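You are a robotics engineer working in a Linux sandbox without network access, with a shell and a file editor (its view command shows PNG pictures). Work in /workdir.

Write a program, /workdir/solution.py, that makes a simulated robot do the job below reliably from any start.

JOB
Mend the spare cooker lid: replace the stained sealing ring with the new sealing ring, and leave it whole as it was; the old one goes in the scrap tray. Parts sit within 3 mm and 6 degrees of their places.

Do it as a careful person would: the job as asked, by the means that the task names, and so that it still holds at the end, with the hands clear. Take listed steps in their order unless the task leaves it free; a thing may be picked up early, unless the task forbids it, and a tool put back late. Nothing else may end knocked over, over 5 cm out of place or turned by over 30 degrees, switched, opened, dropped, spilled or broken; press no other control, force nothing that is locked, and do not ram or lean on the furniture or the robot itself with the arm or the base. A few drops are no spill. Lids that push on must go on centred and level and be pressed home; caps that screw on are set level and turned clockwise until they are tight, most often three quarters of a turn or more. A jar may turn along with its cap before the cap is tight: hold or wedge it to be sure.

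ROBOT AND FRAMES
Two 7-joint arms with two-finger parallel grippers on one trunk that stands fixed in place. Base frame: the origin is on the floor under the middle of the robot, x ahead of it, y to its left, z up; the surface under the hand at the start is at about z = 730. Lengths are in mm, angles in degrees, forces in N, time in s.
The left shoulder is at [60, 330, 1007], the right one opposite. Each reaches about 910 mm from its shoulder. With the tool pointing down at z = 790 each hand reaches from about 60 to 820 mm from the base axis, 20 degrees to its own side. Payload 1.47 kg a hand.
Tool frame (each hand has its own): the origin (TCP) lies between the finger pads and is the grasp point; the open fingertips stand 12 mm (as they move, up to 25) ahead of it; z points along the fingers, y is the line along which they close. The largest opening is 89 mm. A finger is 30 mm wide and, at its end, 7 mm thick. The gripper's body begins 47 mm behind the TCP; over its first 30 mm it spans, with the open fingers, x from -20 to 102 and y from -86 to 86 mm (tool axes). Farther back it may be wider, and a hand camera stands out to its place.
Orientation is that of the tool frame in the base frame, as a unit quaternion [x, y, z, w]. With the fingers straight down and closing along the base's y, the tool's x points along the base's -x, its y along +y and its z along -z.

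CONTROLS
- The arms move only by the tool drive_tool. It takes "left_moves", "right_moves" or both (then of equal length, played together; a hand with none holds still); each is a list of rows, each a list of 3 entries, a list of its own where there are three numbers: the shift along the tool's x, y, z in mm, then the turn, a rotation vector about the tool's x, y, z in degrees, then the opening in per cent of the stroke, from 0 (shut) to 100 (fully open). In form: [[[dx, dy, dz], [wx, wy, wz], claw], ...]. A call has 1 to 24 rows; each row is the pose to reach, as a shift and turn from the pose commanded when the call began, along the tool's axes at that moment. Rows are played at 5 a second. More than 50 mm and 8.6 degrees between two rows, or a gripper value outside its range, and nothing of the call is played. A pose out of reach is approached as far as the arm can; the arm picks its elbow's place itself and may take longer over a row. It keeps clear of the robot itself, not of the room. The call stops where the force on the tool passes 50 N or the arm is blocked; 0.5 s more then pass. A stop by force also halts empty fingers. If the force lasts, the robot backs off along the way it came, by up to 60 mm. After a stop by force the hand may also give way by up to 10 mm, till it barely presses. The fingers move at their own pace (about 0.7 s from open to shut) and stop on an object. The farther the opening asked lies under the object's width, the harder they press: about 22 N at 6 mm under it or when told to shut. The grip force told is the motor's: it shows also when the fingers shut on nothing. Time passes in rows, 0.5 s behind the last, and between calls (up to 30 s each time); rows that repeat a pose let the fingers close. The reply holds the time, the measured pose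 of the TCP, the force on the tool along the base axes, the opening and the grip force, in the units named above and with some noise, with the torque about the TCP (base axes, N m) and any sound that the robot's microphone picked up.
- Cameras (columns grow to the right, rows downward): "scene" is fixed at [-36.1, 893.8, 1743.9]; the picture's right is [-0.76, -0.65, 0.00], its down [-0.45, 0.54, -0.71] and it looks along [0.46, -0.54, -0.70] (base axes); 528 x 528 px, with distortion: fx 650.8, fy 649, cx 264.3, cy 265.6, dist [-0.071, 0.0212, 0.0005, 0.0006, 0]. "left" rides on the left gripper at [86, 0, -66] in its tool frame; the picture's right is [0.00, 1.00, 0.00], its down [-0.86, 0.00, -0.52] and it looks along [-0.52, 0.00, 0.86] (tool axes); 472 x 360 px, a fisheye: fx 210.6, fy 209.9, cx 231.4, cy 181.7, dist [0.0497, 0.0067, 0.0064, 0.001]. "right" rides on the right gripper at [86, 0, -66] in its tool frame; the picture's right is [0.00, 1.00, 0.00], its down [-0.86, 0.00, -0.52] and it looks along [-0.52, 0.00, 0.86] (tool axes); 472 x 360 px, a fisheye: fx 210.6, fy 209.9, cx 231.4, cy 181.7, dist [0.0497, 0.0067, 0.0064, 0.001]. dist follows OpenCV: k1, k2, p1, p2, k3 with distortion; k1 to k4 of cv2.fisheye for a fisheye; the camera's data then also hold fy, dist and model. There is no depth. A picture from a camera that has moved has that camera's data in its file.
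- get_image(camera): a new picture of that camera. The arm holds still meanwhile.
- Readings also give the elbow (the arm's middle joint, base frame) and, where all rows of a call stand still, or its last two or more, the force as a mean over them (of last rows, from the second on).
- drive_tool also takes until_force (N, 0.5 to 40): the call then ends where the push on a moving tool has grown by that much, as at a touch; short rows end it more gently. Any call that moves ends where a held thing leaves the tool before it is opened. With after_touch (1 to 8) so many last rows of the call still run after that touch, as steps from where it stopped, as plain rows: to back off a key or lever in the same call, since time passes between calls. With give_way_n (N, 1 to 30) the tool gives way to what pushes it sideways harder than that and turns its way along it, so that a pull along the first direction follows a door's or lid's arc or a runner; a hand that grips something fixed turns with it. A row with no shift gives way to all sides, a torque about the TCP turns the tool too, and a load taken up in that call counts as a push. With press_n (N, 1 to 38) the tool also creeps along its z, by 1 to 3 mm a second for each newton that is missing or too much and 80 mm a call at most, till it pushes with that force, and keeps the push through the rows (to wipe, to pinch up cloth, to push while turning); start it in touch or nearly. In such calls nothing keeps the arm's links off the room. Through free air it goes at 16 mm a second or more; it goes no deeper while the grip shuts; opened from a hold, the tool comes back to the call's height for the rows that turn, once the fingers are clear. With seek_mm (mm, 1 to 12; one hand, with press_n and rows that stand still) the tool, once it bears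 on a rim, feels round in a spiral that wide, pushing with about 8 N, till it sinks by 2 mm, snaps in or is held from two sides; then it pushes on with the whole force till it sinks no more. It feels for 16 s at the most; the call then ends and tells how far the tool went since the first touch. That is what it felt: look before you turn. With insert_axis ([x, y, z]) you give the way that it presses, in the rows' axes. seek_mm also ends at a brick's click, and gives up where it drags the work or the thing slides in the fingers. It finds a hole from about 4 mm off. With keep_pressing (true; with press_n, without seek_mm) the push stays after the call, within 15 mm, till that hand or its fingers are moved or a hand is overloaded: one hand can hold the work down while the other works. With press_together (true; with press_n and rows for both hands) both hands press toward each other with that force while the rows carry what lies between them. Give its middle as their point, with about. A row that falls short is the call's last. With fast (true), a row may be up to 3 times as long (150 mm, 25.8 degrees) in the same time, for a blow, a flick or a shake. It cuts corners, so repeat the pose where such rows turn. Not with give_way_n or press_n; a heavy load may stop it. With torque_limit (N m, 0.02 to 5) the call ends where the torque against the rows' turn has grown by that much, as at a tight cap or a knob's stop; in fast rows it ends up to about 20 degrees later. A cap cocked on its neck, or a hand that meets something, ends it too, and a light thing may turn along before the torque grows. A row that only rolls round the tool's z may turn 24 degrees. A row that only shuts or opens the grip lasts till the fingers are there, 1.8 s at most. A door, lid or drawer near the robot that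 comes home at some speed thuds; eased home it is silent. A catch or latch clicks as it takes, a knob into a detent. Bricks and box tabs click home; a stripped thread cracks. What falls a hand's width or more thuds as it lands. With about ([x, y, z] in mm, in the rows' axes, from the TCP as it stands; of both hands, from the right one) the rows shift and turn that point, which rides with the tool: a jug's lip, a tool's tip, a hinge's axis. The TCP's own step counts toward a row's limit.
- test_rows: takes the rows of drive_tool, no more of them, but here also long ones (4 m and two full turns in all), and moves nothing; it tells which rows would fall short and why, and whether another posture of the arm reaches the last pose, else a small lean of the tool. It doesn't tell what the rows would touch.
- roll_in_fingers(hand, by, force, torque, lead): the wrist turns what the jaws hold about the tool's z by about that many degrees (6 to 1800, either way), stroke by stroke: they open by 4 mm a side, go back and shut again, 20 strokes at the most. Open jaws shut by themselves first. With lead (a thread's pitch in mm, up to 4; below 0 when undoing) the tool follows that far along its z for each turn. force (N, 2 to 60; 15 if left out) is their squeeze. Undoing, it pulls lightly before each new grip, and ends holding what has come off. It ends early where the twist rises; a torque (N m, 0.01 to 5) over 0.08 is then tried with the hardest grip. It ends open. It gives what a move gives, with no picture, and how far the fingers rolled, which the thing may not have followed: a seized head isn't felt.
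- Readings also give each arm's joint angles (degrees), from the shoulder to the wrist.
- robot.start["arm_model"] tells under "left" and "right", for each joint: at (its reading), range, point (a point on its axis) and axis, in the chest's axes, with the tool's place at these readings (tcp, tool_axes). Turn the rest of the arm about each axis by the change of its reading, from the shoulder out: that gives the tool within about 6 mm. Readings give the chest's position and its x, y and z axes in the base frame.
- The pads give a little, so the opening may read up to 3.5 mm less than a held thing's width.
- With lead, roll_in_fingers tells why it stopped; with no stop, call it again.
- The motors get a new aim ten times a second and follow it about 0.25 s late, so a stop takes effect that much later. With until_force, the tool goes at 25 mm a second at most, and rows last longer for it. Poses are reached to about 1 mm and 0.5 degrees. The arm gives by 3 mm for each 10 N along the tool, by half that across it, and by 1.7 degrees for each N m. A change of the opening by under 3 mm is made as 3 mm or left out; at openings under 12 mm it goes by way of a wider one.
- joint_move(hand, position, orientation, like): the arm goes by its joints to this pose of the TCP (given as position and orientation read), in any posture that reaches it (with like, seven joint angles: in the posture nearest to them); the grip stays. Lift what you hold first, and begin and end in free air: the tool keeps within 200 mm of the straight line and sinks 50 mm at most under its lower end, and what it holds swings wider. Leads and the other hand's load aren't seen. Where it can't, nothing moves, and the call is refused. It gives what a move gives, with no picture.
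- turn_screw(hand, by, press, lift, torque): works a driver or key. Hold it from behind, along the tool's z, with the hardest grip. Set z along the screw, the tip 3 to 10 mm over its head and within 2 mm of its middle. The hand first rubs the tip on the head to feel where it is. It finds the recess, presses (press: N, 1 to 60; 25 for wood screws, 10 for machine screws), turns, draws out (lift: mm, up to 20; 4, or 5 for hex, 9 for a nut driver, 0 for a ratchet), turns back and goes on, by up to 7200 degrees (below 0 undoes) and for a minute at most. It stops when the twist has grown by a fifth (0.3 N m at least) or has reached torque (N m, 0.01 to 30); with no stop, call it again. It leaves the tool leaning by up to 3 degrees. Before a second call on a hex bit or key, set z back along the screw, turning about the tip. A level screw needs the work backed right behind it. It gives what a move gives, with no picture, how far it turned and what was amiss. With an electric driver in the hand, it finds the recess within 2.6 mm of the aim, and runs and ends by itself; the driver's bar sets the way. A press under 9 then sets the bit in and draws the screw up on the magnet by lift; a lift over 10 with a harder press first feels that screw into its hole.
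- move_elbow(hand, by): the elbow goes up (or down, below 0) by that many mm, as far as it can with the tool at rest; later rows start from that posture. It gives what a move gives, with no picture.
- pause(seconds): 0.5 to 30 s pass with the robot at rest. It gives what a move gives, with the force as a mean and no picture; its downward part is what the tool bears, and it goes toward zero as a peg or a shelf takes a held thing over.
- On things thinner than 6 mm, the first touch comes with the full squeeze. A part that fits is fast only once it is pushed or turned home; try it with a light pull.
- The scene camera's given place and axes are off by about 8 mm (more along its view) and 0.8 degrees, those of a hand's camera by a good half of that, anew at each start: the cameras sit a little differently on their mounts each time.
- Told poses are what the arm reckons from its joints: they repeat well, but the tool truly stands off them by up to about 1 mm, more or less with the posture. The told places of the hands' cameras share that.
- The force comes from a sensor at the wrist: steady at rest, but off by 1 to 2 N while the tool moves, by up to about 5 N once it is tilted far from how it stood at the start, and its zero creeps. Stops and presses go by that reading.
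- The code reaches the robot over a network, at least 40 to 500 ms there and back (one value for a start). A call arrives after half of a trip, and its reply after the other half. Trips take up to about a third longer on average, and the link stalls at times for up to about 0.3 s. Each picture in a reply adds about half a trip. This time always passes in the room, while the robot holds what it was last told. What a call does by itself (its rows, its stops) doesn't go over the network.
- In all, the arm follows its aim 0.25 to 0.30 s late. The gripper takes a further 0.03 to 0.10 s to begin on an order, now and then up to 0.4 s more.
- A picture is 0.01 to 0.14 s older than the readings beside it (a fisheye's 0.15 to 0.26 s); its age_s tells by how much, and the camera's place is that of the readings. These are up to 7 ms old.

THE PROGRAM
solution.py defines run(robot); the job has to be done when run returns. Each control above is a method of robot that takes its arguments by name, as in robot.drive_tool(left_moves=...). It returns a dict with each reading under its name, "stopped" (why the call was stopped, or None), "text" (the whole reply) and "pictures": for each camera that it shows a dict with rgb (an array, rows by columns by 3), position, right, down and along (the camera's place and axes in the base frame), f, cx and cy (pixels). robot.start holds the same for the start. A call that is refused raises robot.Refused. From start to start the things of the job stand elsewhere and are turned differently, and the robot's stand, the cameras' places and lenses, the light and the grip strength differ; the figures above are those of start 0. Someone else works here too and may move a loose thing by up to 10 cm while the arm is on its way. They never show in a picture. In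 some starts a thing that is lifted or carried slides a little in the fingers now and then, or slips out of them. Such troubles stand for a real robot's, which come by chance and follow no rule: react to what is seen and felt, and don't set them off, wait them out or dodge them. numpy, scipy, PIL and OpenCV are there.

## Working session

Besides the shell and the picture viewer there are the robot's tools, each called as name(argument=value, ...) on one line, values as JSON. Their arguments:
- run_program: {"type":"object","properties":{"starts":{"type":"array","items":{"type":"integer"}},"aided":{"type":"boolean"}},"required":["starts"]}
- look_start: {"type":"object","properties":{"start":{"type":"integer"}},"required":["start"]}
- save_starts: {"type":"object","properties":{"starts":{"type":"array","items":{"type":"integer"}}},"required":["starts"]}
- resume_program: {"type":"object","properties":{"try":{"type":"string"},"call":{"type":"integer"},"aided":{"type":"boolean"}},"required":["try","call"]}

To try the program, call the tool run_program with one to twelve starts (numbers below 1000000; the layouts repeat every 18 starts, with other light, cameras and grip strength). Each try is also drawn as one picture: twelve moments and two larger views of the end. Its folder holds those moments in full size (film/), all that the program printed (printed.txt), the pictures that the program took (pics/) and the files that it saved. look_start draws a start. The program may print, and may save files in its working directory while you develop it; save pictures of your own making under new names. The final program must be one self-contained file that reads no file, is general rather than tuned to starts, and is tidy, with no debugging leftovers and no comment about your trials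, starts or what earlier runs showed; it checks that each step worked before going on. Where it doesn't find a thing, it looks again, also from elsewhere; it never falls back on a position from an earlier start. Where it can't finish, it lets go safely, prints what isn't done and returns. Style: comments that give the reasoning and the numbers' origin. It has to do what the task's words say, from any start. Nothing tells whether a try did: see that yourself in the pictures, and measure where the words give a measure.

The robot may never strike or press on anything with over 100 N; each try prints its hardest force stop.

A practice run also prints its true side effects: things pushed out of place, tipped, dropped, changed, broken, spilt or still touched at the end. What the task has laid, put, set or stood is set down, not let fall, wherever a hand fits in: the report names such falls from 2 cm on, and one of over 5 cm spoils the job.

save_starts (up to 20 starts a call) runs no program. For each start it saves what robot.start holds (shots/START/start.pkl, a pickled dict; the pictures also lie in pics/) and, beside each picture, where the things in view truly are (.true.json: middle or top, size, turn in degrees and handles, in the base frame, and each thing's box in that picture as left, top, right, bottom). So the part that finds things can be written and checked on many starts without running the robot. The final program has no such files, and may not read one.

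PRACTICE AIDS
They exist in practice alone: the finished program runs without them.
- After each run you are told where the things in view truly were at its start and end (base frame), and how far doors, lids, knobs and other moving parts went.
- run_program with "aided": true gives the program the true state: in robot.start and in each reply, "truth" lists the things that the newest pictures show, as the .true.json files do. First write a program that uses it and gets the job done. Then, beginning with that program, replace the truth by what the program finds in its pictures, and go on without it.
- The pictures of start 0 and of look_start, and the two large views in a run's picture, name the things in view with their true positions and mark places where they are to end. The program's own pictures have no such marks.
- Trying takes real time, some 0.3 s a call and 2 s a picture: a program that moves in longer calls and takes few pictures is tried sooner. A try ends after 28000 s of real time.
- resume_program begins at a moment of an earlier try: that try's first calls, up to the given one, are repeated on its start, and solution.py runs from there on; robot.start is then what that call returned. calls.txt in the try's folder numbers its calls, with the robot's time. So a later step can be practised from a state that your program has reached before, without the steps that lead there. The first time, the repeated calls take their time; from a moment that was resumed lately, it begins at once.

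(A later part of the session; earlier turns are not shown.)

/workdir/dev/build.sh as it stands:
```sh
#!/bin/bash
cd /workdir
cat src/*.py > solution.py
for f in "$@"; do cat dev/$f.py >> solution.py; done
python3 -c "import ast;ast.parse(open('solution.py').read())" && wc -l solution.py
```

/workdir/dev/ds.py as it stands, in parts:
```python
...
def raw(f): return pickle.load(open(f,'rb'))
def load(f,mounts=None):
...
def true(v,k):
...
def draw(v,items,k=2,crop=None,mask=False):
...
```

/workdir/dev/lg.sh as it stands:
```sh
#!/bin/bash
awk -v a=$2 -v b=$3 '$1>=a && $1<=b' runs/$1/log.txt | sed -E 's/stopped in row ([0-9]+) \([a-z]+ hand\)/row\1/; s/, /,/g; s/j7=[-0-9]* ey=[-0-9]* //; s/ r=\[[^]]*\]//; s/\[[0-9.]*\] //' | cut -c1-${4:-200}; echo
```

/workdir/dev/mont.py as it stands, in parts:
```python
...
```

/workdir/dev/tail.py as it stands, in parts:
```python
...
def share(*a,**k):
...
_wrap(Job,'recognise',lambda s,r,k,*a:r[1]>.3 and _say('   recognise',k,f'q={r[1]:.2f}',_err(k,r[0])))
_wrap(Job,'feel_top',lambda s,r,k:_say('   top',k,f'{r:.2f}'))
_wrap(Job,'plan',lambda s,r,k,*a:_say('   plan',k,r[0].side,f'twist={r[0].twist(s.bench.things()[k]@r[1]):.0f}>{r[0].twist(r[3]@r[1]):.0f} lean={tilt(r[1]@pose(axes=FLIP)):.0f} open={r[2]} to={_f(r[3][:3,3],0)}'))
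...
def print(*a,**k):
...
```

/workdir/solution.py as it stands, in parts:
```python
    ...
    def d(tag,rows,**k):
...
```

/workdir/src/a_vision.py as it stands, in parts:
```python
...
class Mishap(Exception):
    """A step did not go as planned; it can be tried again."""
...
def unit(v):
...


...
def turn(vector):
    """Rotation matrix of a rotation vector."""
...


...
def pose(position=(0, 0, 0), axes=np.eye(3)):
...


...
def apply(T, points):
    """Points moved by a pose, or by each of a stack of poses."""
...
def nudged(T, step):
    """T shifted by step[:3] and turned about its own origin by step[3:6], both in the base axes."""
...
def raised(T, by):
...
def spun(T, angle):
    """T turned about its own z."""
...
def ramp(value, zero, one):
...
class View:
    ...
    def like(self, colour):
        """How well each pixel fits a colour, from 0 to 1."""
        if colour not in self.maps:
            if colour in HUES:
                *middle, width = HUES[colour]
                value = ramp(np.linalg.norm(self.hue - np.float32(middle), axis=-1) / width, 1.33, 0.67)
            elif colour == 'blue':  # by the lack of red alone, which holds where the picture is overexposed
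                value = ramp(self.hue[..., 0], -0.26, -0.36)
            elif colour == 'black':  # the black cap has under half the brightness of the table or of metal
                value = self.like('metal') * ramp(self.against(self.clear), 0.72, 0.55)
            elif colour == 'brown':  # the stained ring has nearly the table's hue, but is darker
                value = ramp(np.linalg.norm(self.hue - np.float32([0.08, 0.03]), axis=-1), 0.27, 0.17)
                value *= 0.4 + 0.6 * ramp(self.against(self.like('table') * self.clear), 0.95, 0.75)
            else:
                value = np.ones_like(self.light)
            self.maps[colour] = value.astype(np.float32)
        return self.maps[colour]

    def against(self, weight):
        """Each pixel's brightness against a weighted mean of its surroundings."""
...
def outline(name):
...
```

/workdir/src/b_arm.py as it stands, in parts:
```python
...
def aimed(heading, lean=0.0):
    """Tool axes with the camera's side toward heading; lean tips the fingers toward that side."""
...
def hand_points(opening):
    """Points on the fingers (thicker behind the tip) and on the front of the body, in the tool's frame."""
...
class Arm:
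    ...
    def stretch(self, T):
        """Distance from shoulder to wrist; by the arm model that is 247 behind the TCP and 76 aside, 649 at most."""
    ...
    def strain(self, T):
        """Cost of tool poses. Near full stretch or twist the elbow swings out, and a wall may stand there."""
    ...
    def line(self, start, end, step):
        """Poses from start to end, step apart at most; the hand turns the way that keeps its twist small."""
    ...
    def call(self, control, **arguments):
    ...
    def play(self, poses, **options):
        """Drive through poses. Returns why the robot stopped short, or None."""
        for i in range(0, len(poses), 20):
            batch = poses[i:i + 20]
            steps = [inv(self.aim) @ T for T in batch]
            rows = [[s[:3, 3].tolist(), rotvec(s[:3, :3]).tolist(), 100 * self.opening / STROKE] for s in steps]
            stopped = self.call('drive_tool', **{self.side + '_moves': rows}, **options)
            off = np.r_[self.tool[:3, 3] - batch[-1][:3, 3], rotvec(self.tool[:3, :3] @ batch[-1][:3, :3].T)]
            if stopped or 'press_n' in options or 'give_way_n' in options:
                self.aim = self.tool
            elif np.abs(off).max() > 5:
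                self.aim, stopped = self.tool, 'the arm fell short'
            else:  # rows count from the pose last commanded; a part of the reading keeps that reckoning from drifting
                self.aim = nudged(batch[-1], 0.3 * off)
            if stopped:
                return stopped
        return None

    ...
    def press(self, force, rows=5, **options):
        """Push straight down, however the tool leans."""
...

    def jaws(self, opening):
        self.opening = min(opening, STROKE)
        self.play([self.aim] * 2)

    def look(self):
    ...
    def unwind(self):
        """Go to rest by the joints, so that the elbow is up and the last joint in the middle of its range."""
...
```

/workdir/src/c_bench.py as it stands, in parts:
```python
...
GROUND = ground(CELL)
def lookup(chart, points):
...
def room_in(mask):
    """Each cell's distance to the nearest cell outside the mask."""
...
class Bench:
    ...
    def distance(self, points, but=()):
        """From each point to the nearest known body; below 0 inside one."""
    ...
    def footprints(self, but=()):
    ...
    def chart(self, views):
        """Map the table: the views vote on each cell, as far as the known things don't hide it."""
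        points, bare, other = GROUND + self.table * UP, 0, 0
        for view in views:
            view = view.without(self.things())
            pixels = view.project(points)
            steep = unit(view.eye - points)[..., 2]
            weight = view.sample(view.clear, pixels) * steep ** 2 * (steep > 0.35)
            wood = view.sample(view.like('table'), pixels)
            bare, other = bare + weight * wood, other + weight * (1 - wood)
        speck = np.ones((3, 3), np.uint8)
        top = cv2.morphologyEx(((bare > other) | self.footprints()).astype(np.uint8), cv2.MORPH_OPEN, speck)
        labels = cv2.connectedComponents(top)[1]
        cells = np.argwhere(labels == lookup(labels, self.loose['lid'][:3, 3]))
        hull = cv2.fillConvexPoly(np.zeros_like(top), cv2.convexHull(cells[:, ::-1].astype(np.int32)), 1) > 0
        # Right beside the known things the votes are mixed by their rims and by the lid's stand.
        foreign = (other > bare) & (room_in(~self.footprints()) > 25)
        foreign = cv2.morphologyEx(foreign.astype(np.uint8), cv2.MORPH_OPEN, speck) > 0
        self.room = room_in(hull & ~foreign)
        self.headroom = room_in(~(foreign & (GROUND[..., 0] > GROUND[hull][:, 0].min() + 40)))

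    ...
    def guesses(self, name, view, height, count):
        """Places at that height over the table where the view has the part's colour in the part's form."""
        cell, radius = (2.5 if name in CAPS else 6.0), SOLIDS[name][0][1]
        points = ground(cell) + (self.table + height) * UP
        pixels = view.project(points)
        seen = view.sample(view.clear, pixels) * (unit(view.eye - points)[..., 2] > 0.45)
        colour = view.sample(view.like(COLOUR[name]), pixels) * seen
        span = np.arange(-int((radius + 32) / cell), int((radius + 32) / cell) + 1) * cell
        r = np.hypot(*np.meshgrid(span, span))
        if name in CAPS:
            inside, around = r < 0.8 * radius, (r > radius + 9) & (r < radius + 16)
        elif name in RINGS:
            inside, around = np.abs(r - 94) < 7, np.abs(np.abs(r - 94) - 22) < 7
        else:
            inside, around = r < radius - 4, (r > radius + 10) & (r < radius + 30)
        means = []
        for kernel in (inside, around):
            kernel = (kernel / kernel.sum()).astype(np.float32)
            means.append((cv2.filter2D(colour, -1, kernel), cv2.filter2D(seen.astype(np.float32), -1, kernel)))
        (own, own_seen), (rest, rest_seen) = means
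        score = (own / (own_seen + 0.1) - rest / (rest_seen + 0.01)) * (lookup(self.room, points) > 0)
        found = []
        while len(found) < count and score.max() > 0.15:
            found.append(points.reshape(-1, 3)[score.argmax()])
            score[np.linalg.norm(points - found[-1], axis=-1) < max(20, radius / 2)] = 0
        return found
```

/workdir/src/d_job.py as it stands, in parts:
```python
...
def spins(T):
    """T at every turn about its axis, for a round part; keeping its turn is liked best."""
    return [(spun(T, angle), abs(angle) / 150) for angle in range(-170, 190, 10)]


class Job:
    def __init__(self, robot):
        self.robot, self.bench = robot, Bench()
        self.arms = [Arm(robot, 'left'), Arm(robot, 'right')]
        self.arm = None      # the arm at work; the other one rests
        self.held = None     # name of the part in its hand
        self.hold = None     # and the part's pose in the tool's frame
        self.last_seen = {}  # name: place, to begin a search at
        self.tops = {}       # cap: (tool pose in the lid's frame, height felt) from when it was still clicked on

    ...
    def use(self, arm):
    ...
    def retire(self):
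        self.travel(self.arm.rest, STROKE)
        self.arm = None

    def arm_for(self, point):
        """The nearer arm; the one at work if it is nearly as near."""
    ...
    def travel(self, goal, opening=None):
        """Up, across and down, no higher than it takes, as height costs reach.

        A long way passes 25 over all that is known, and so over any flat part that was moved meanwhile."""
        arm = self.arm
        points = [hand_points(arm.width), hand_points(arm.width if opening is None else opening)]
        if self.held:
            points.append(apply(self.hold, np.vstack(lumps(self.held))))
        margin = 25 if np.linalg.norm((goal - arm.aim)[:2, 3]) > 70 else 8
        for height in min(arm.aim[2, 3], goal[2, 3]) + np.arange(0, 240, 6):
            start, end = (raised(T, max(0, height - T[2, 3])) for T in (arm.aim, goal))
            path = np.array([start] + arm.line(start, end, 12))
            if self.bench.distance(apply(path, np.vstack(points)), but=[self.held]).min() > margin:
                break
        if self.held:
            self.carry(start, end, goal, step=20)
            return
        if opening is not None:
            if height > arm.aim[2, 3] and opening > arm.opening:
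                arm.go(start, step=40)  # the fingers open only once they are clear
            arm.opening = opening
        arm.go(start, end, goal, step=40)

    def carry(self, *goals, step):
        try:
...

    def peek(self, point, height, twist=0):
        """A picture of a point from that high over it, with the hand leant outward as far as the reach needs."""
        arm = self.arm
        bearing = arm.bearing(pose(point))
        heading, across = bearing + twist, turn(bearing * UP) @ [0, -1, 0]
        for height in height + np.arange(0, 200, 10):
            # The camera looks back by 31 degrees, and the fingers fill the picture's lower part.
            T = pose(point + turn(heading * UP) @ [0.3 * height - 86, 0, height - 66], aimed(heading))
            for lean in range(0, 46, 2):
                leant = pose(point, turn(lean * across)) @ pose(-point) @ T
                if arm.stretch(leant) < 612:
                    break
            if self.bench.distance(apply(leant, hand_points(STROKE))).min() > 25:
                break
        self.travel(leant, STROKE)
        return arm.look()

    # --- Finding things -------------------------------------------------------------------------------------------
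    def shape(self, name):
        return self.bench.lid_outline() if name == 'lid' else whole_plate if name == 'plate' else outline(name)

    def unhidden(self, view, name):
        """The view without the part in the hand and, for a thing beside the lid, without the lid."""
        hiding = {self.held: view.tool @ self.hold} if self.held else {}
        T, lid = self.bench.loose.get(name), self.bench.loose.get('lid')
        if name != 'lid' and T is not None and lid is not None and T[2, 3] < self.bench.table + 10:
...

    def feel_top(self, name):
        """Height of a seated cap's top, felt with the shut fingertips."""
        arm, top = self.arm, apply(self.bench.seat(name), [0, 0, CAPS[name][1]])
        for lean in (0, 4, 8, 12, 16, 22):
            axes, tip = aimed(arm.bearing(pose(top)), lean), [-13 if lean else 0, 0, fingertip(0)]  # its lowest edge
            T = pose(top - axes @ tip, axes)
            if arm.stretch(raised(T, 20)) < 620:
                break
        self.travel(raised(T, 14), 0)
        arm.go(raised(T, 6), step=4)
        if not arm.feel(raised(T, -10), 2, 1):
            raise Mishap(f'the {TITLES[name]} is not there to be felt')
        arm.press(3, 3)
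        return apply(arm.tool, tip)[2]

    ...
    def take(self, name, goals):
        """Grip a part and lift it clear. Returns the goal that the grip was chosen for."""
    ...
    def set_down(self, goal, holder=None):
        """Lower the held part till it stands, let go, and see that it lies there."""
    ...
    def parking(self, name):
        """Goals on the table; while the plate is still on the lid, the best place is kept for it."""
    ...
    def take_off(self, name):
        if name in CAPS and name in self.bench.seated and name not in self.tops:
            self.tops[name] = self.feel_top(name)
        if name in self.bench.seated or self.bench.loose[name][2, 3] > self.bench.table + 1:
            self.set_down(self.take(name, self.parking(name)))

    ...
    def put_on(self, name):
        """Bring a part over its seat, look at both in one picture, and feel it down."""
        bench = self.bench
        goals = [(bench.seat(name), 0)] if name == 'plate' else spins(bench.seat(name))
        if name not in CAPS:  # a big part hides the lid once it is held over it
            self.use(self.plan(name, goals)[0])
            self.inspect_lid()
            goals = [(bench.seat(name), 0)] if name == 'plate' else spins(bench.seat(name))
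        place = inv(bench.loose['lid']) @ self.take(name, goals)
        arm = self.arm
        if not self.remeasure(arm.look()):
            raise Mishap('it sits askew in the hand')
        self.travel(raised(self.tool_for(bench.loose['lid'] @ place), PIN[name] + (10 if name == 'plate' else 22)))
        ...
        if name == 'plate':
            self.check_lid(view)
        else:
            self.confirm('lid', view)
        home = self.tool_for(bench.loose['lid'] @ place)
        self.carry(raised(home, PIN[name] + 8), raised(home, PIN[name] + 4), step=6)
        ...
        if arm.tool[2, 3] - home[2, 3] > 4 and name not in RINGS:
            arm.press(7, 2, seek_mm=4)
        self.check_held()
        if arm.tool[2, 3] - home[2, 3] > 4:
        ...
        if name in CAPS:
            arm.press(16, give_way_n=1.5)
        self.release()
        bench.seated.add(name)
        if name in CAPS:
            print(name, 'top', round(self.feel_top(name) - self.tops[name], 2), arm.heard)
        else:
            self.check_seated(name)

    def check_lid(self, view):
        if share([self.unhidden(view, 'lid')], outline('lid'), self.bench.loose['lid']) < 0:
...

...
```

resume_program(try="015_start0", call=166)

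```text
start 0: the program ran to its end; ended at 317 s after 10 calls; force stops 0; side effects: none; picture: runs/016_start0/film.png
truly, at the start (base frame, mm): new sealing ring middle [512.0, 322.0, 738.0], turned 60.0 degrees; liner plate middle [600.0, 40.0, 814.0], turned -90.0 degrees; liner retaining cap middle [600.0, 40.0, 833.0], turned -90.0 degrees; vent shield middle [600.0, 96.0, 817.0], turned -90.0 degrees; float valve cap middle [640.0, 0.0, 815.0], turned -90.0 degrees; stained sealing ring middle [600.0, 40.0, 796.0], turned -90.0 degrees; scrap top [625.0, -281.0, 734.0], turned -83.0 degrees; spare cooker lid middle [600.0, 40.0, 787.0], turned -90.0 degrees
truly, at the end (base frame, mm): new sealing ring middle [600.0, 39.0, 796.0], turned 62.0 degrees; liner plate middle [599.0, 41.0, 814.0], turned -90.0 degrees; liner retaining cap middle [600.0, 40.0, 833.0], turned -90.0 degrees; vent shield middle [470.0, -120.0, 739.0], turned -89.0 degrees; float valve cap middle [429.0, 155.0, 738.0], turned -90.0 degrees; stained sealing ring middle [625.0, -282.0, 742.0], turned -44.0 degrees; scrap top [625.0, -281.0, 734.0], turned -83.0 degrees; spare cooker lid middle [600.0, 40.0, 787.0], turned -90.0 degrees; leaflet middle [883.0, 64.0, 863.0], turned -91.0 degrees; scrap tray middle [625.0, -281.0, 740.0], turned -83.0 degrees
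press [600.6, 39.7, 853.2] [-1.4, 0.3, 13.9] 25.9 None ['heard: snap']
pause [600.6, 39.7, 853.2] [-1.7, 0.4, 14.0]
still [600.6, 39.7, 853.2] [-1.6, 0.4, 13.9] 25.9 None []
open [600.6, 39.7, 853.2] [-0.3, -0.3, 0.2] 35.2 None []
still [600.6, 39.7, 853.2] [-0.3, -0.3, 0.1] 35.2 None []
up1 [598.3, 40.5, 845.9] [-0.8, -0.7, 3.8] 35.2 None []
up1 [598.0, 40.9, 846.0] [0.3, -1.2, 2.6] 35.5 None []
up1 [597.3, 41.2, 845.8] [-0.8, -0.2, 1.4] 35.2 None []
up20 [597.5, 40.6, 865.8] [-0.4, -0.3, 0.1] 35.2 None []
up20 [597.8, 40.9, 885.5] [-0.2, -0.3, 0.2] 35.2 None []
```

```bash
cd /workdir; cat > dev/chart.py <<'E'
exec(open('dev/ds.py').read())
ims=[]
for r in sys.argv[1:]:
    room,head,things=raw(f'runs/{r}/chart.bin'); b=Bench(); b.loose={k:v for k,v in things.items() if k in('lid','new','tray')}
    im=np.stack([np.clip(room*3,0,200)+55*(room>0),np.clip(head*3,0,200)+55*(head>0),b.footprints()*255],-1).astype(np.uint8)
    ims.append(cv2.resize(im[::-1,::-1],None,fx=1.5,fy=1.5,interpolation=cv2.INTER_NEAREST))
while len(ims)%3: ims.append(ims[0]*0)
cv2.imwrite('v/a.png',np.vstack([np.hstack(ims[i:i+3]) for i in range(0,len(ims),3)])[...,::-1])
E
python3 dev/chart.py 015_start0
```

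```text
(no output)
```

View /workdir/v/a.png

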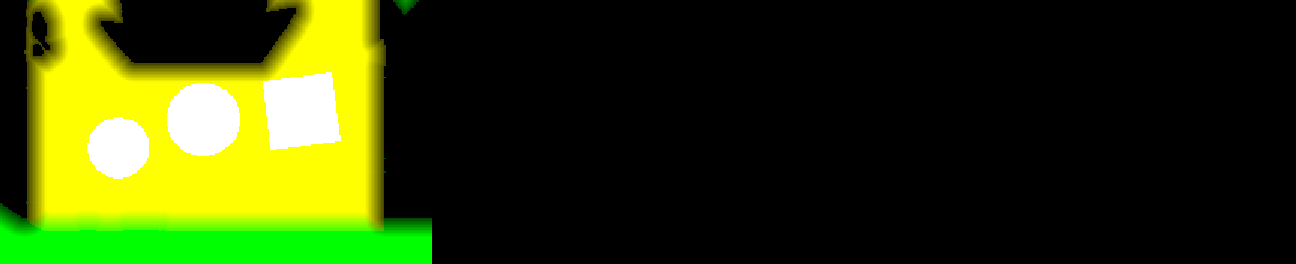

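```bash
cd /workdir; python3 - <<'E'
p='src/b_arm.py'; s=open(p).read()
old=s[s.index("            if stopped or 'press_n' in options"):s.index("    def jaws(")]
new='''            astray = np.abs(off).max()
            if astray > 5 and not stopped and 'out of reach' in self.reading['text']:
                stopped = 'the arm fell short'
            # Rows count from the pose last commanded; a part of the reading keeps that reckoning from drifting.
            self.aim = self.tool if stopped or astray > 2 else nudged(batch[-1], 0.3 * off)
            if stopped:
                return stopped
        return None

    def go(self, *goals, step=20.0):
        """Move through free air, and come to rest."""
        poses = []
        for goal in goals:
            poses += self.line(poses[-1] if poses else self.aim, goal, step)
        stopped = self.play(poses + poses[-1:])
        if stopped or np.linalg.norm(self.force) > 9:  # the reading is off by 5 at most
            raise Mishap(stopped or 'the hand met something')

    def feel(self, goal, force, step, **options):
        """Move until the push has grown by force. True at a touch. A stop takes 0.25 s: short steps are gentle."""
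        rows = self.line(self.aim, goal, step)
        return self.play(rows + rows[-1:], until_force=force, **options) is not None

    def push(self, force):
        """Press down on what is touched. The arm yields 0.7 mm a newton, and sideways too unless it may give way."""
        return self.feel(raised(self.aim, -19), force, 1, give_way_n=1.5)

    def seek(self):
        """Feel round for a hole, with less force than it takes to shift the lid."""
        self.play([self.aim] * 2, press_n=7, seek_mm=4, insert_axis=(-self.aim[2, :3]).tolist())

    def tuck(self):
        """Bring back an elbow that has drifted outward: there may be a wall."""
        if self.sign * (self.reading[self.side + '_elbow'][1] - self.shoulder[1]) > 45:
            self.call('move_elbow', hand=self.side, by=60)

'''
s=s.replace(old,new); open(p,'w').write(s)

p='src/c_bench.py'; s=open(p).read()
s=s.replace('''        self.headroom = room_in(~(foreign & (GROUND[..., 0] > GROUND[hull][:, 0].min() + 40)))''','''        gap = np.maximum.accumulate(hull[::-1])[::-1] & (GROUND[..., 0] < GROUND[hull][:, 0].min() + 40)
        self.headroom = room_in((self.room > 0) | gap)  # between the robot and the table nothing stands''')
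s=s.replace("(lookup(self.room, points) > 0)","(lookup(self.room, points) > 15)")
open(p,'w').write(s)

p='src/d_job.py'; s=open(p).read()
s=s.replace('''        self.travel(self.arm.rest, STROKE)
        self.arm = None''','''        self.travel(self.arm.rest, STROKE)
        self.arm.unwind()
        self.arm = None''')
s=s.replace('''        if self.held:
            self.carry(start, end, goal, step=20)
            return
        if opening is not None:
            if height > arm.aim[2, 3] and opening > arm.opening:
                arm.go(start, step=40)  # the fingers open only once they are clear
            arm.opening = opening
        arm.go(start, end, goal, step=40)
''','''        if opening is not None:
            if height > arm.aim[2, 3] and opening > arm.opening:
                arm.go(start, step=40)  # the fingers open only once they are clear
            arm.opening = opening
        self.carry(start, end, goal, step=20 if self.held else 40)
        arm.tuck()
''')
old=s[s.index("    def peek("):s.index("    # --- Finding things")]
new='''    def peek(self, point, height, twist=0):
        """A picture of a point from about that high over it; the hand leans outward as far as the reach needs."""
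        arm, bench, point = self.arm, self.bench, np.array(point, float)
        middle = bench.loose.get('lid', pose([550, 0, 0]))[:2, 3] - [130, 0]  # of the table's free part
        for _ in range(40):
            bearing = arm.bearing(pose(point))
            heading, across = bearing + twist, turn(bearing * UP) @ [0, -1, 0]
            # The camera looks back by 31 degrees, and the fingers fill the picture's lower part.
            upright = pose(point + turn(heading * UP) @ [0.3 * height - 86, 0, height - 66], aimed(heading))
            for lean in range(0, 46, 2):
                T = pose(point, turn(lean * across)) @ pose(-point) @ upright
                if arm.stretch(T) < 612:
                    break
            hand = apply(T, hand_points(STROKE))
            if bench.distance(hand).min() < 25:
                height += 10
            elif lookup(bench.headroom, hand).min() < 20 or arm.strain(T) > 3:
                point[:2] += 10 * unit(middle - point[:2])  # the lens is wide enough to look from aside
            else:
                break
        self.travel(T, STROKE)
        return arm.look()

'''
s=s.replace(old,new)
s=s.replace('''        arm.press(3, 3)
        return apply(arm.tool, tip)[2]''','''        if force:
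            arm.push(force)
            arm.go(raised(arm.aim, 5), step=4)
            arm.feel(raised(T, -10), 2, 1)
        return apply(arm.tool, tip)[2]''')
s=s.replace('''    def feel_top(self, name):
        """Height of a seated cap's top, felt with the shut fingertips."""''','''    def feel_top(self, name, force=0):
        """Height of a seated cap's top, felt with the shut fingertips, after they have pressed it with force."""''')
s=s.replace("            arm.press(7, 2, seek_mm=4)\n","            arm.seek()\n")
s=s.replace('''            arm.press(16, give_way_n=1.5)
''','''            arm.push(16)
''')
s=s.replace('''            print(name, 'top', round(self.feel_top(name) - self.tops[name], 2), arm.heard)
''','''            self.check_clicked(name)
''')
s=s.replace("self.tops[name] = self.feel_top(name)","self.tops[name] = self.arm, self.feel_top(name)")
s=s.replace('''        if name in CAPS and name in self.bench.seated and name not in self.tops:
''','''        if name in CAPS and name in self.bench.seated and name not in self.tops:
            self.use(self.arm_for(self.bench.loose['lid'][:3, 3]))
''')
s=s.replace('''    def check_lid(self''','''    def check_clicked(self, name):
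        """A cap is home when it stands as low as it first did; one that rests on its catch is over 1 mm higher."""
        arm, top = self.tops[name]
        self.use(arm)
        for force in (0, 18, 26):
            proud = self.feel_top(name, force) - top
            print(name, 'top', round(proud, 2), arm.heard)
            if proud < 0.6:
                return
        raise Mishap('it did not click home')

    def check_lid(self''')
s=s.replace("self.tops = {}       # cap: (tool pose in the lid's frame, height felt) from when it was still clicked on","self.tops = {}       # cap: the arm that felt its top while it was still clicked on, and the height")
s=s.replace("return [(spun(T, angle), abs(angle) / 150) for angle in range(-170, 190, 10)]","return [(spun(T, angle), 0.4 * (angle != 0) + abs(angle) / 150) for angle in range(-170, 190, 10)]")
s=s.replace('''        if name not in CAPS:  # a big part hides''','''        if name in bench.seated:
            self.set_down(self.take(name, self.parking(name)))
        if name not in CAPS:  # a big part hides''')
open(p,'w').write(s)
E
cat > dev/sum.sh <<'E'
#!/bin/bash
# notable lines of runs
for r in "$@"; do echo "== $r"; grep -n -E '^>>|^   !|False|reach|thud|seek|elbow|blocked|leant|left the tool' runs/$r/log.txt | grep -v -E '>> (new|plate) seated|>> (black|vent|orange) top -?0\.[0-3]' | sed -E 's/ +/ /g' | cut -c1-${W:-170} | head -${N:-14}; done
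E
chmod +x dev/sum.sh; sed -i "s/_wrap(Job,'feel_top',lambda s,r,k:/_wrap(Job,'feel_top',lambda s,r,k,*a:/" dev/tail.py; dev/build.sh tail
```

```text
1307 solution.py
```

run_program(starts=[0,1,7], aided=true)

```text
start 0: the program ran to its end; ended at 438 s after 237 calls; force stops 0; side effects: none; picture: runs/017_start0/film.png
truly, at the start (base frame, mm): new sealing ring middle [512.0, 322.0, 738.0], turned 60.0 degrees; liner plate middle [600.0, 40.0, 814.0], turned -90.0 degrees; liner retaining cap middle [600.0, 40.0, 833.0], turned -90.0 degrees; vent shield middle [600.0, 96.0, 817.0], turned -90.0 degrees; float valve cap middle [640.0, 0.0, 815.0], turned -90.0 degrees; stained sealing ring middle [600.0, 40.0, 796.0], turned -90.0 degrees; scrap top [625.0, -281.0, 734.0], turned -83.0 degrees; spare cooker lid middle [600.0, 40.0, 787.0], turned -90.0 degrees
truly, at the end (base frame, mm): new sealing ring middle [599.0, 40.0, 796.0], turned 60.0 degrees; liner plate middle [600.0, 40.0, 814.0], turned -90.0 degrees; liner retaining cap middle [599.0, 40.0, 833.0], turned -91.0 degrees; vent shield middle [600.0, 96.0, 817.0], turned -90.0 degrees; float valve cap middle [639.0, 0.0, 815.0], turned -90.0 degrees; stained sealing ring middle [626.0, -282.0, 742.0], turned 6.0 degrees; scrap top [625.0, -281.0, 734.0], turned -83.0 degrees
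retaining cap: the retaining cap is not where it was
new seated [-0.7 -0.3 -0.4] 0.5 0.95
plate seated [ 1.  -1.5  0.4] 2.4 0.71
retaining cap: the retaining cap is not where it was
black top -0.2 
vent top -0.0 heard: snap
orange top -0.1 heard: snap

start 1: the program crashed; ended at 603 s after 314 calls; force stops 0; side effects: none; picture: runs/017_start1/film.png
truly, at the start (base frame, mm): new sealing ring middle [689.0, 219.0, 738.0], turned -68.0 degrees; liner plate middle [700.0, -60.0, 814.0], turned -90.0 degrees; liner retaining cap middle [700.0, -60.0, 833.0], turned -90.0 degrees; vent shield middle [700.0, -4.0, 817.0], turned -90.0 degrees; float valve cap middle [740.0, -100.0, 815.0], turned -90.0 degrees; stained sealing ring middle [700.0, -60.0, 796.0], turned -90.0 degrees; scrap top [640.0, -350.0, 734.0], turned -98.0 degrees; spare cooker lid middle [700.0, -60.0, 787.0], turned -90.0 degrees; scrap tray middle [640.0, -350.0, 740.0], turned -98.0 degrees
truly, at the end (base frame, mm): new sealing ring middle [701.0, -61.0, 796.0], turned -67.0 degrees; liner plate middle [701.0, -61.0, 814.0], turned -90.0 degrees; liner retaining cap middle [700.0, -61.0, 833.0], turned -91.0 degrees; vent shield middle [701.0, -5.0, 817.0], turned -85.0 degrees; float valve cap middle [740.0, -101.0, 815.0], turned -90.0 degrees; stained sealing ring middle [640.0, -349.0, 742.0], turned -98.0 degrees; scrap top [640.0, -350.0, 734.0], turned -98.0 degrees; spare cooker lid middle [700.0, -61.0, 787.0], turned -90.0 degrees; leaflet middle [972.0, 57.0, 863.0], turned -89.0 degrees; scrap tray middle [640.0, -350.0, 740.0], turned -98.0 degrees
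new seated [ 0.2 -0.6 -0.6] 0.5 0.99
plate seated [ 0.5 -0.  -0.1] 0.5 0.82
black top -0.01 heard: snap
vent top -0.21 heard: snap
orange top -0.0 
Traceback (most recent call last):
  File "solution.py", line 1240, in run
    job.do()
    ~~~~~~^^
  File "solution.py", line 1233, in do
    self.inspect_lid()
    ~~~~~~~~~~~~~~~~^^
  File "solution.py", line 935, in inspect_lid
    view = self.peek(apply(self.bench.loose['lid'], [0, 0, 77]), 165)
  File "solution.py", line 847, in peek
    self.travel(T, STROKE)
    ~~~~~~~~~~~^^^^^^^^^^^
  File "solution.py", line 810, in travel
    arm.go(start, step=40)  # the fingers open only once they are clear
    ~~~~~~^^^^^^^^^^^^^^^^
  File "solution.py", line 556, in go
    raise Mishap(stopped or 'the hand met something')
<run_path>.Mishap: the arm fell short

start 7: the program ran to its end; ended at 462 s after 234 calls; force stops 5, the hardest at 60 N; side effects: none; picture: runs/017_start7/film.png
truly, at the start (base frame, mm): new sealing ring middle [655.0, 289.0, 738.0], turned -82.0 degrees; liner plate middle [650.0, -10.0, 814.0], turned -90.0 degrees; liner retaining cap middle [650.0, -10.0, 833.0], turned -90.0 degrees; vent shield middle [650.0, 46.0, 817.0], turned -90.0 degrees; float valve cap middle [690.0, -50.0, 815.0], turned -90.0 degrees; stained sealing ring middle [650.0, -10.0, 796.0], turned -90.0 degrees; scrap top [610.0, -276.0, 734.0], turned -86.0 degrees; spare cooker lid middle [650.0, -10.0, 787.0], turned -90.0 degrees
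truly, at the end (base frame, mm): new sealing ring middle [655.0, 289.0, 738.0], turned -82.0 degrees; liner plate middle [650.0, -10.0, 814.0], turned -90.0 degrees; liner retaining cap middle [650.0, -10.0, 833.0], turned -90.0 degrees; vent shield middle [650.0, 46.0, 817.0], turned -90.0 degrees; float valve cap middle [690.0, -50.0, 815.0], turned -90.0 degrees; stained sealing ring middle [650.0, -10.0, 796.0], turned -90.0 degrees; scrap top [610.0, -276.0, 734.0], turned -86.0 degrees; scrap tray middle [610.0, -276.0, 740.0], turned -86.0 degrees
survey: the hand met something
survey: stopped in row 19 (right hand): the force on the tool passed its limit at 52 N (the readings are from after the stop); the commanded pose is now the measured one
survey: stopped in row 20 (right hand): the force on the tool passed its limit at 53 N (the readings are from after the stop); the commanded pose is now the measured one
survey: stopped in row 19 (right hand): the force on the tool passed its limit at 58 N (the readings are from after the stop); the commanded pose is now the measured one
survey: stopped in row 19 (right hand): the force on the tool passed its limit at 59 N (the readings are from after the stop); the commanded pose is now the measured one
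survey: the hand met something
survey: stopped in row 20 (right hand): the force on the tool passed its limit at 60 N (the readings are from after the stop); the commanded pose is now the measured one
Not done: the survey kept going wrong
```

```bash
cd /workdir; cat > dev/l.sh <<'E'
#!/bin/bash
# l.sh RUN from to : log lines between two call numbers
awk -v a=$2 -v b=$3 '$1 ~ /^[0-9]+$/ {n=$1} n>=a && n<=b' runs/$1/log.txt | sed -E 's/ +/ /g; s/j7=[-0-9]* ey=[-0-9]* //; s/ \((left|right) hand\)//; s/ [0-9]+s / /' | grep -v -E '^[0-9]+ . (jaws<release|release)' | cut -c1-${4:-170}
E
chmod +x dev/l.sh; dev/l.sh 017_start7 0 12; echo; grep -n -E 'push|seek|snap' runs/017_start0/log.txt runs/017_start1/log.txt | sed -E 's/ +/ /g; s/j7=[-0-9]* ey=[-0-9]* //' | cut -c6-190; dev/sum.sh 017_start0 017_start1
```

```text
 recognise lid q=0.46 err=6.1,-16.5,0.0 dyaw=0.0 tilt=0.0/0
 recognise lid q=0.48 err=-11.3,-9.8,0.0 dyaw=6.4 tilt=0.0/0
 recognise lid q=0.49 err=-12.2,-10.0,0.0 dyaw=7.1 tilt=0.0/0
 recognise new q=0.64 err=4.0,-11.3,0.0 dyaw=-8.0 tilt=0.0/0
 recognise new q=0.52 err=-2.9,-11.6,0.0 dyaw=-8.0 tilt=0.0/0
 recognise tray q=0.77 err=6.9,-16.2,0.0 dyaw=87.5 tilt=0.0/0
 recognise tray q=0.77 err=5.7,-14.6,0.0 dyaw=87.6 tilt=0.0/0
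 recognise tray q=0.76 err=5.5,-14.0,0.0 dyaw=87.6 tilt=0.0/0
 recognise tray q=0.94 err=7.8,-2.6,0.0 dyaw=-0.4 tilt=0.0/0
 recognise tray q=0.93 err=7.6,-2.5,0.0 dyaw=-0.4 tilt=0.0/0
 recognise tray q=0.95 err=7.9,-2.7,0.0 dyaw=89.5 tilt=0.0/0
1 l unwind<survey p=349.9,330.3,1217.0 f=0.5,0.0,-0.1 w=88.8 t=0 J=[0.9, -28.0, -0.5, 101.1, -0.4, 106.9, -14.6]
2 r unwind<survey p=350.1,-329.7,1217.2 f=-0.4,-0.1,0.0 w=88.8 t=0 J=[3.6, -28.0, -2.2, 101.0, -1.0, 106.9, -13.8]
3 r travel<peek p=403.7,-331.2,964.1 f=-0.3,0.1,0.0 w=88.8 t=0 
4 pic peek<search<find 
5 r travel<peek p=241.4,-15.5,971.1 f=-0.2,-0.1,-0.2 w=88.8 t=0 
6 pic peek<search<find 
7 r travel<peek p=253.5,-23.2,971.1 f=-0.2,0.1,0.0 w=88.8 t=0 
8 pic peek<search<find 
9 r travel<peek p=194.5,18.8,971.5 f=-0.1,0.0,0.3 w=88.8 t=0 
10 pic peek<search<find 
11 r travel<peek p=207.3,13.1,971.3 f=-0.2,-0.1,0.2 w=88.8 t=0 
12 pic peek<search<find 

017_start0/log.txt:254:182 337s r feel<push p=600.6,40.5,853.7 f=0.2,-0.2,1.6 w=25.9 t=0 row 16 (right hand): TOUCH heard: snap black:599,40,833/-90/0
017_start0/log.txt:283:204 377s l seek<put_on p=600.8,95.9,838.4 f=-0.6,0.3,1.6 w=30.0 t=0 row 2 (left hand): it sank and bears again, or is held from two sides the left tool went since
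017_start0/log.txt:284:205 382s l feel<push p=600.4,96.2,832.7 f=0.0,-0.2,1.1 w=30.0 t=1 row 20 (left hand): TOUCH heard: snap vent:600,96,817/-90/0
017_start0/log.txt:292:>> vent top -0.0 heard: snap
017_start0/log.txt:311:225 416s l seek<put_on p=640.7,0.1,838.2 f=-0.9,-0.2,1.7 w=15.6 t=0 row 2 (left hand): it sank and bears again, or is held from two sides the left tool went since
017_start0/log.txt:312:226 420s l feel<push p=640.1,-0.1,836.9 f=-0.1,-0.7,0.6 w=15.6 t=1 row 17 (left hand): TOUCH heard: snap vent:600,96,817/-90/0 orange:639,0,815/-91/0
017_start0/log.txt:320:>> orange top -0.1 heard: snap
017_start1/log.txt:332:264 506s r feel<push p=698.0,-62.4,856.0 f=0.9,0.6,0.6 w=25.7 t=9 row 19 (right hand): TOUCH heard: snap black:701,-61,833/-91/0
017_start1/log.txt:340:>> black top -0.01 heard: snap
017_start1/log.txt:359:284 544s r feel<push p=698.6,-7.4,835.9 f=0.6,2.0,9.2 w=29.4 t=13 heard: snap vent:701,-5,817/-85/0
017_start1/log.txt:367:>> vent top -0.21 heard: snap
017_start1/log.txt:386:304 581s r feel<push p=735.9,-103.6,839.6 f=5.2,1.8,9.6 w=15.5 t=13 heard: snap black:700,-61,833/-91/0 orange:740,-101,815/-90/0 lid:700,-61,787/-90/0
== 017_start0
26:12 29s r tuck<travel p=351.1,-330.7,1217.9 f=0.1,0.0,-0.3 w=88.8 t=0 j7=-6 ey=-379 right hand out of reach, approached as far as the arm can: row 1 
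109: ! confirm ('black',) the retaining cap is not where it was q=0.44
110:>> retaining cap: the retaining cap is not where it was
226: ! confirm ('black',) the retaining cap is not where it was q=0.43
227:>> retaining cap: the retaining cap is not where it was
283:204 377s l seek<put_on p=600.8,95.9,838.4 f=-0.6,0.3,1.6 w=30.0 t=0 j7=26 ey=265 row 2 (left hand): it sank and bears again, or is held from two sides the left tool w
311:225 416s l seek<put_on p=640.7,0.1,838.2 f=-0.9,-0.2,1.7 w=15.6 t=0 j7=6 ey=226 row 2 (left hand): it sank and bears again, or is held from two sides the left tool we
== 017_start1
20:12 26s r tuck<travel p=258.8,-70.5,972.0 f=-0.2,0.2,-0.1 w=88.7 t=0 j7=-48 ey=-378 right hand out of reach, approached as far as the arm can: row 1 
27:19 38s r tuck<travel p=263.7,-331.0,971.6 f=0.0,0.2,-0.1 w=88.7 t=0 j7=-36 ey=-367 right hand out of reach, approached as far as the arm can: row 1 
37:28 55s r tuck<travel p=258.6,-88.6,972.0 f=0.2,0.1,-0.1 w=88.7 t=0 j7=-49 ey=-385 right hand out of reach, approached as far as the arm can: row 1 
52:43 84s l tuck<travel p=265.8,311.2,971.4 f=0.0,0.4,-0.2 w=88.7 t=0 j7=-37 ey=380 left hand out of reach, approached as far as the arm can: row 1 
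97:86 161s l tuck<travel p=314.6,177.9,971.9 f=-0.4,0.4,0.0 w=88.7 t=0 j7=-45 ey=376 left hand out of reach, approached as far as the arm can: row 1 
123:107 203s r tuck<travel p=350.5,-330.7,1217.3 f=0.1,0.2,-0.1 w=88.7 t=0 j7=-7 ey=-376 right hand out of reach, approached as far as the arm can: row 1 
398:314 603s l travel<peek p=740.5,-102.5,888.0 f=-1.1,0.2,-0.6 w=0.0 t=22 j7=2 ey=172 left hand out of reach, approached as far as the arm can: row 2 (row 2: the arm is 
```

```bash
cd /workdir; grep -m3 -B2 '^>>' runs/017_start7/log.txt | sed -E 's/ +/ /g' | cut -c1-150; sed -n '108p;225p' runs/017_start0/log.txt; cat > dev/t11.py <<'E'
exec(open('dev/ds.py').read())
ims=[]
for f in sys.argv[2:]:
    v=load(f); k=sys.argv[1]; T=v.d['things'].get(k)
    if T is None: T=true(v,k)
    sh=outline(k); F=fit([v],sh,T,FLAT,4); print(f,share([v],sh,T),share([v],sh,F),(F[:3,3]-true(v,k)[:3,3]))
    c=(apply(T,[0,0,10]),50)
    ims.append(np.hstack([draw(v,[],4,c),draw(v,[(sh,F)],4,c)]))
    v.lens=dict(v.lens,rgb=(np.dstack([v.like(COLOUR[k])]*3)*255).astype(np.uint8)); ims[-1]=np.hstack([ims[-1],draw(v,[],4,c,mask=True)])
cv2.imwrite('v/a.png',np.vstack(ims)[...,::-1])
E
ls runs/017_start0/*set_down* | head -3
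```

```text
28 pic peek<search<find 
29 60s r travel<peek p=444.1,-551.7,963.2 f=-10.2,46.7,-8.5 w=88.8 t=5 j7=48 ey=-346 
>> survey: the hand met something
--
64 pic peek<search<find 
65 132s r travel<peek p=443.5,-552.7,963.0 f=-0.3,1.6,-0.3 w=88.8 t=6 j7=50 ey=-347 row 19 (right hand): the force on the tool passed its limit at 52 
>> survey: stopped in row 19 (right hand): the force on the tool passed its limit at 52 N (the readings are from after the stop); the commanded pose i
--
100 pic peek<search<find 
101 202s r travel<peek p=436.4,-552.1,964.5 f=-0.1,1.5,0.1 w=88.8 t=6 j7=49 ey=-345 row 20 (right hand): the force on the tool passed its limit at 53 
>> survey: stopped in row 20 (right hand): the force on the tool passed its limit at 53 N (the readings are from after the stop); the commanded pose i
76 pic set_down<take_off  
161 pic take<put_on  
runs/017_start0/042_set_down_take_off.pkl
runs/017_start0/059_set_down_take_off.pkl
runs/017_start0/076_set_down_take_off.pkl
```

```bash
cd /workdir; python3 dev/t11.py black runs/017_start0/076_set_down_take_off.pkl runs/017_start0/161_take_put_on.pkl
```

```text
runs/017_start0/076_set_down_take_off.pkl 0.3041514710852733 0.43445506014216406 [0.86 0.31 0.5 ]
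runs/017_start0/161_take_put_on.pkl 0.3505784406914161 0.42516988649247933 [0.76 0.51 0.5 ]
```

View /workdir/v/a.png

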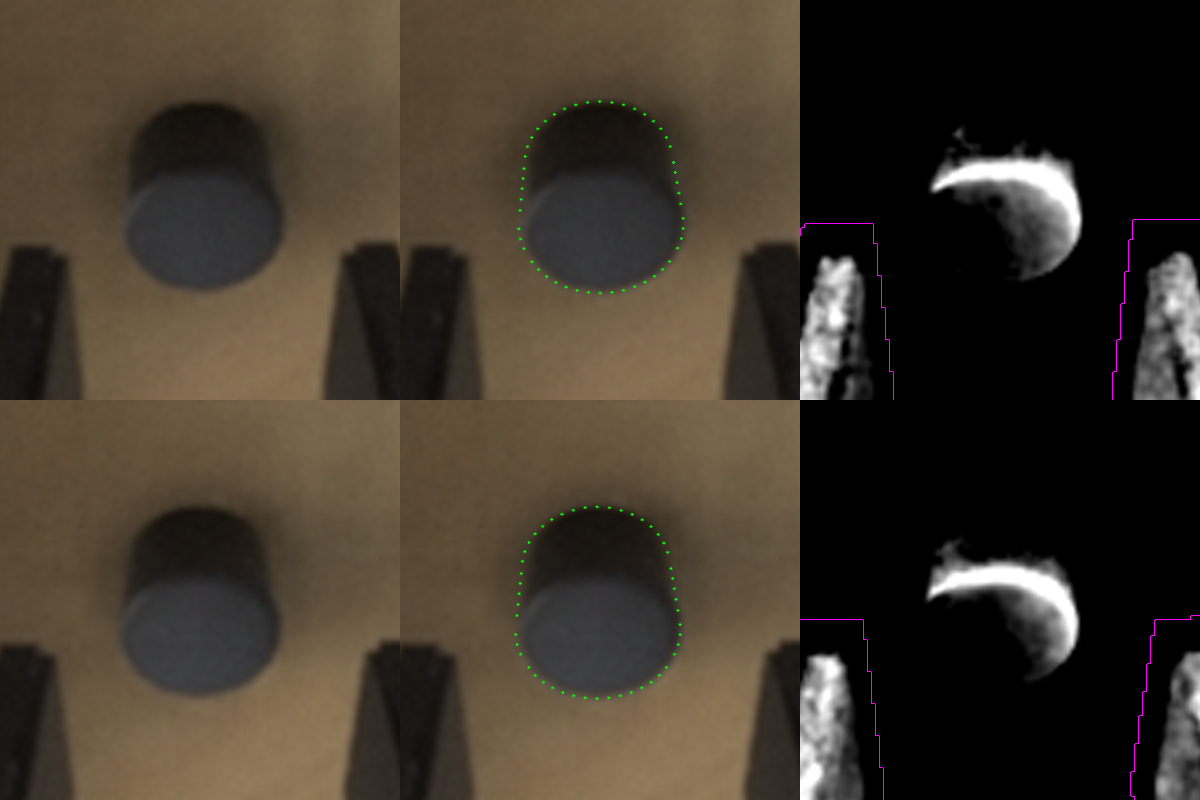

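```bash
cd /workdir; python3 - <<'E'
p='src/a_vision.py'; s=open(p).read()
old=s[s.index("            elif colour == 'black':"):s.index("            elif colour == 'brown':")]
new='''            elif colour == 'black':  # its top is a dark grey; its wall takes the table's hue, at under half the light
                light = self.against(self.clear)
                value = np.maximum(self.like('metal') * ramp(light, 0.95, 0.72), ramp(light, 0.6, 0.45))
'''
s=s.replace(old,new); open(p,'w').write(s)
E
python3 dev/t11.py black runs/017_start0/076_set_down_take_off.pkl runs/017_start0/161_take_put_on.pkl; cat dev/t1.py | head -40
```

```text
runs/017_start0/076_set_down_take_off.pkl 0.5472966516361787 0.7956854530423879 [ 0.55 -0.05  0.5 ]
runs/017_start0/161_take_put_on.pkl 0.6667625009555083 0.7710880978405475 [0.73 0.3  0.5 ]
exec(open('dev/ds.py').read())
whole=joined(outline('lid'),lambda e:[hoop(94.2,77,120,'metal')],*[placed(outline(k),np.array(SEATS[k],float)) for k in ('orange','black')])
M={}; E=[]
for r in RUNS:
    M[r]={}
    for s in ('left','right'):
        vs=[load(f) for f in sorted(glob.glob(f'{r}/*cal{s[0]}?.pkl'))]; T=true(vs[0],'lid')
        Tf=fit(vs,whole,T,[5,5,.2,0,0,3],16,True); M[r][s]=inv(vs[0].tool)@vs[0].camera; E.append(np.r_[diff(Tf,T),share(vs,whole,Tf)])
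E=np.array(E); print(E.mean(0),E.std(0),E[:,-1].min())
pickle.dump(M,open('dev/mounts.pkl','wb'))
import collections
def stat(title,pat,idx,k,shape,spread,reach=6,hide=None,start=(1.5,-1.5,0,0,0,0),fails=.3):
    E=[]
    for r in RUNS:
        fs=sorted(glob.glob(f'{r}/*{pat}.pkl'))
        if len(fs)<(2 if idx else 1): continue
        v=load(fs[idx],M[r]); T=true(v,k)
        if hide: v=v.without({hide:true(v,hide)})
        Tf=fit([v],shape,nudged(T,np.array(start)),spread,reach); E.append(np.r_[diff(Tf,T),share([v],shape,Tf),share([v],shape,nudged(Tf,np.array([4,4,0,0,0,0])))])
    E=np.array(E); print(title.ljust(22),len(E),'mean',E.mean(0)[:6],'sd',E.std(0)[:6],'q',np.sort(E[:,6])[[0,1,len(E)//2]],'off',E[:,7].max().round(2))
for k in ["black"]:
    for pat,i in (('pre',0),('pre',-1),('grip',0),('grip',-1),('over',0),('hover',0),('done',0),('done',-1)):
        stat(f'{k} {pat}{i}',f'{k}_{pat}',i,k,outline(k),[3,3,0,0,0,0])
for pat,i in (('pre',0),('pre',-1),('grip',-1),('over',-1),('hover',0),('done',0),('done',-1)): stat(f'plate {pat}{i}',f'plate_{pat}',i,'plate',joined(outline('plate'),plate_holes),[4,4,4,3,3,4],9)
for k in RINGS:
    for pat in ('pre','grip','over','hover','done'): stat(f'{k} {pat}',f'{k}_{pat}',0,k,outline(k),[4,4,4,3,3,0],9)
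bare=joined(outline('lid'),float_ball,vent_bore)
for pat,i,h in (('plate_pre',0,None),('old_pre',0,None),('new_done',0,None),('plate_done',-1,None),('black_over',-1,'black'),('vent_over',-1,'vent'),('plate_hover',0,'plate'),('new_hover',0,'new')): stat(f'lid {pat}',pat,i,'lid',bare,[3,3,0,0,0,2],6,h)
stat('lid orange','orange_over',-1,'lid',joined(outline('lid'),float_ball),[3,3,0,0,0,2],6,'orange')
for pat in ('old_over','old_done'): stat('tray',pat,0,'tray',outline('tray'),[5,5,0,0,0,4],9,'old')
```

```bash
cd /workdir; ls runs/010_start14/ | tail -12; ls runs/008_start15 | tail -12; grep -n "black" runs/010_start14/log.txt | tail -5 | cut -c1-200
```

```text
214_orange_over.pkl
216_orange_hover.pkl
235_orange_down.pkl
238_orange_done.pkl
240_end.pkl
calls.txt
film
film.png
log.txt
pics
printed.txt
solution.py
201_orange_grip.pkl
203_orange_up.pkl
205_orange_over.pkl
207_lost.pkl
208_lost.pkl
calls.txt
film
film.png
log.txt
pics
printed.txt
solution.py
225:225 [284.4] r tap p=[589.2, -50.8, 852.3] r=[-0.2, -0.2, -152.1] f=[0.4, 0.1, 0.6] j7=6 ey=-265 w=15.6 stopped in row 3 (right hand): TOUCH ['stops so far: 3, the hardest at 59 N'] black:606,-36,8
226:226 [285.5] r  p=[590.8, -48.4, 852.2] r=[-0.2, -0.2, -152.1] f=[0.3, 0.3, 0.3] j7=6 ey=-264 w=15.6  ['stops so far: 3, the hardest at 59 N'] black:607,-36,817/175/180 orange:591,-48,836/-91/0
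234:234 [295.5] r press p=[590.3, -49.4, 851.9] r=[1.1, 0.5, -152.0] f=[-4.0, -3.1, 15.3] j7=6 ey=-265 w=15.6  ['stops so far: 3, the hardest at 59 N'] black:607,-36,817/176/180 orange:591,-49,835/-91
236:236 [297.4] r grip p=[590.5, -49.1, 851.8] r=[0.9, 0.5, -152.0] f=[0.4, 0.3, 1.0] j7=6 ey=-265 w=27.6  ['stops so far: 3, the hardest at 59 N'] black:607,-34,817/176/179 orange:590,-50,817/-100/0
237:237 [298.3] r  p=[589.3, -50.3, 872.6] r=[0.2, -0.2, -152.0] f=[0.3, 0.1, 0.1] j7=5 ey=-265 w=27.6  ['stops so far: 3, the hardest at 59 N'] black:607,-34,817/176/180
```

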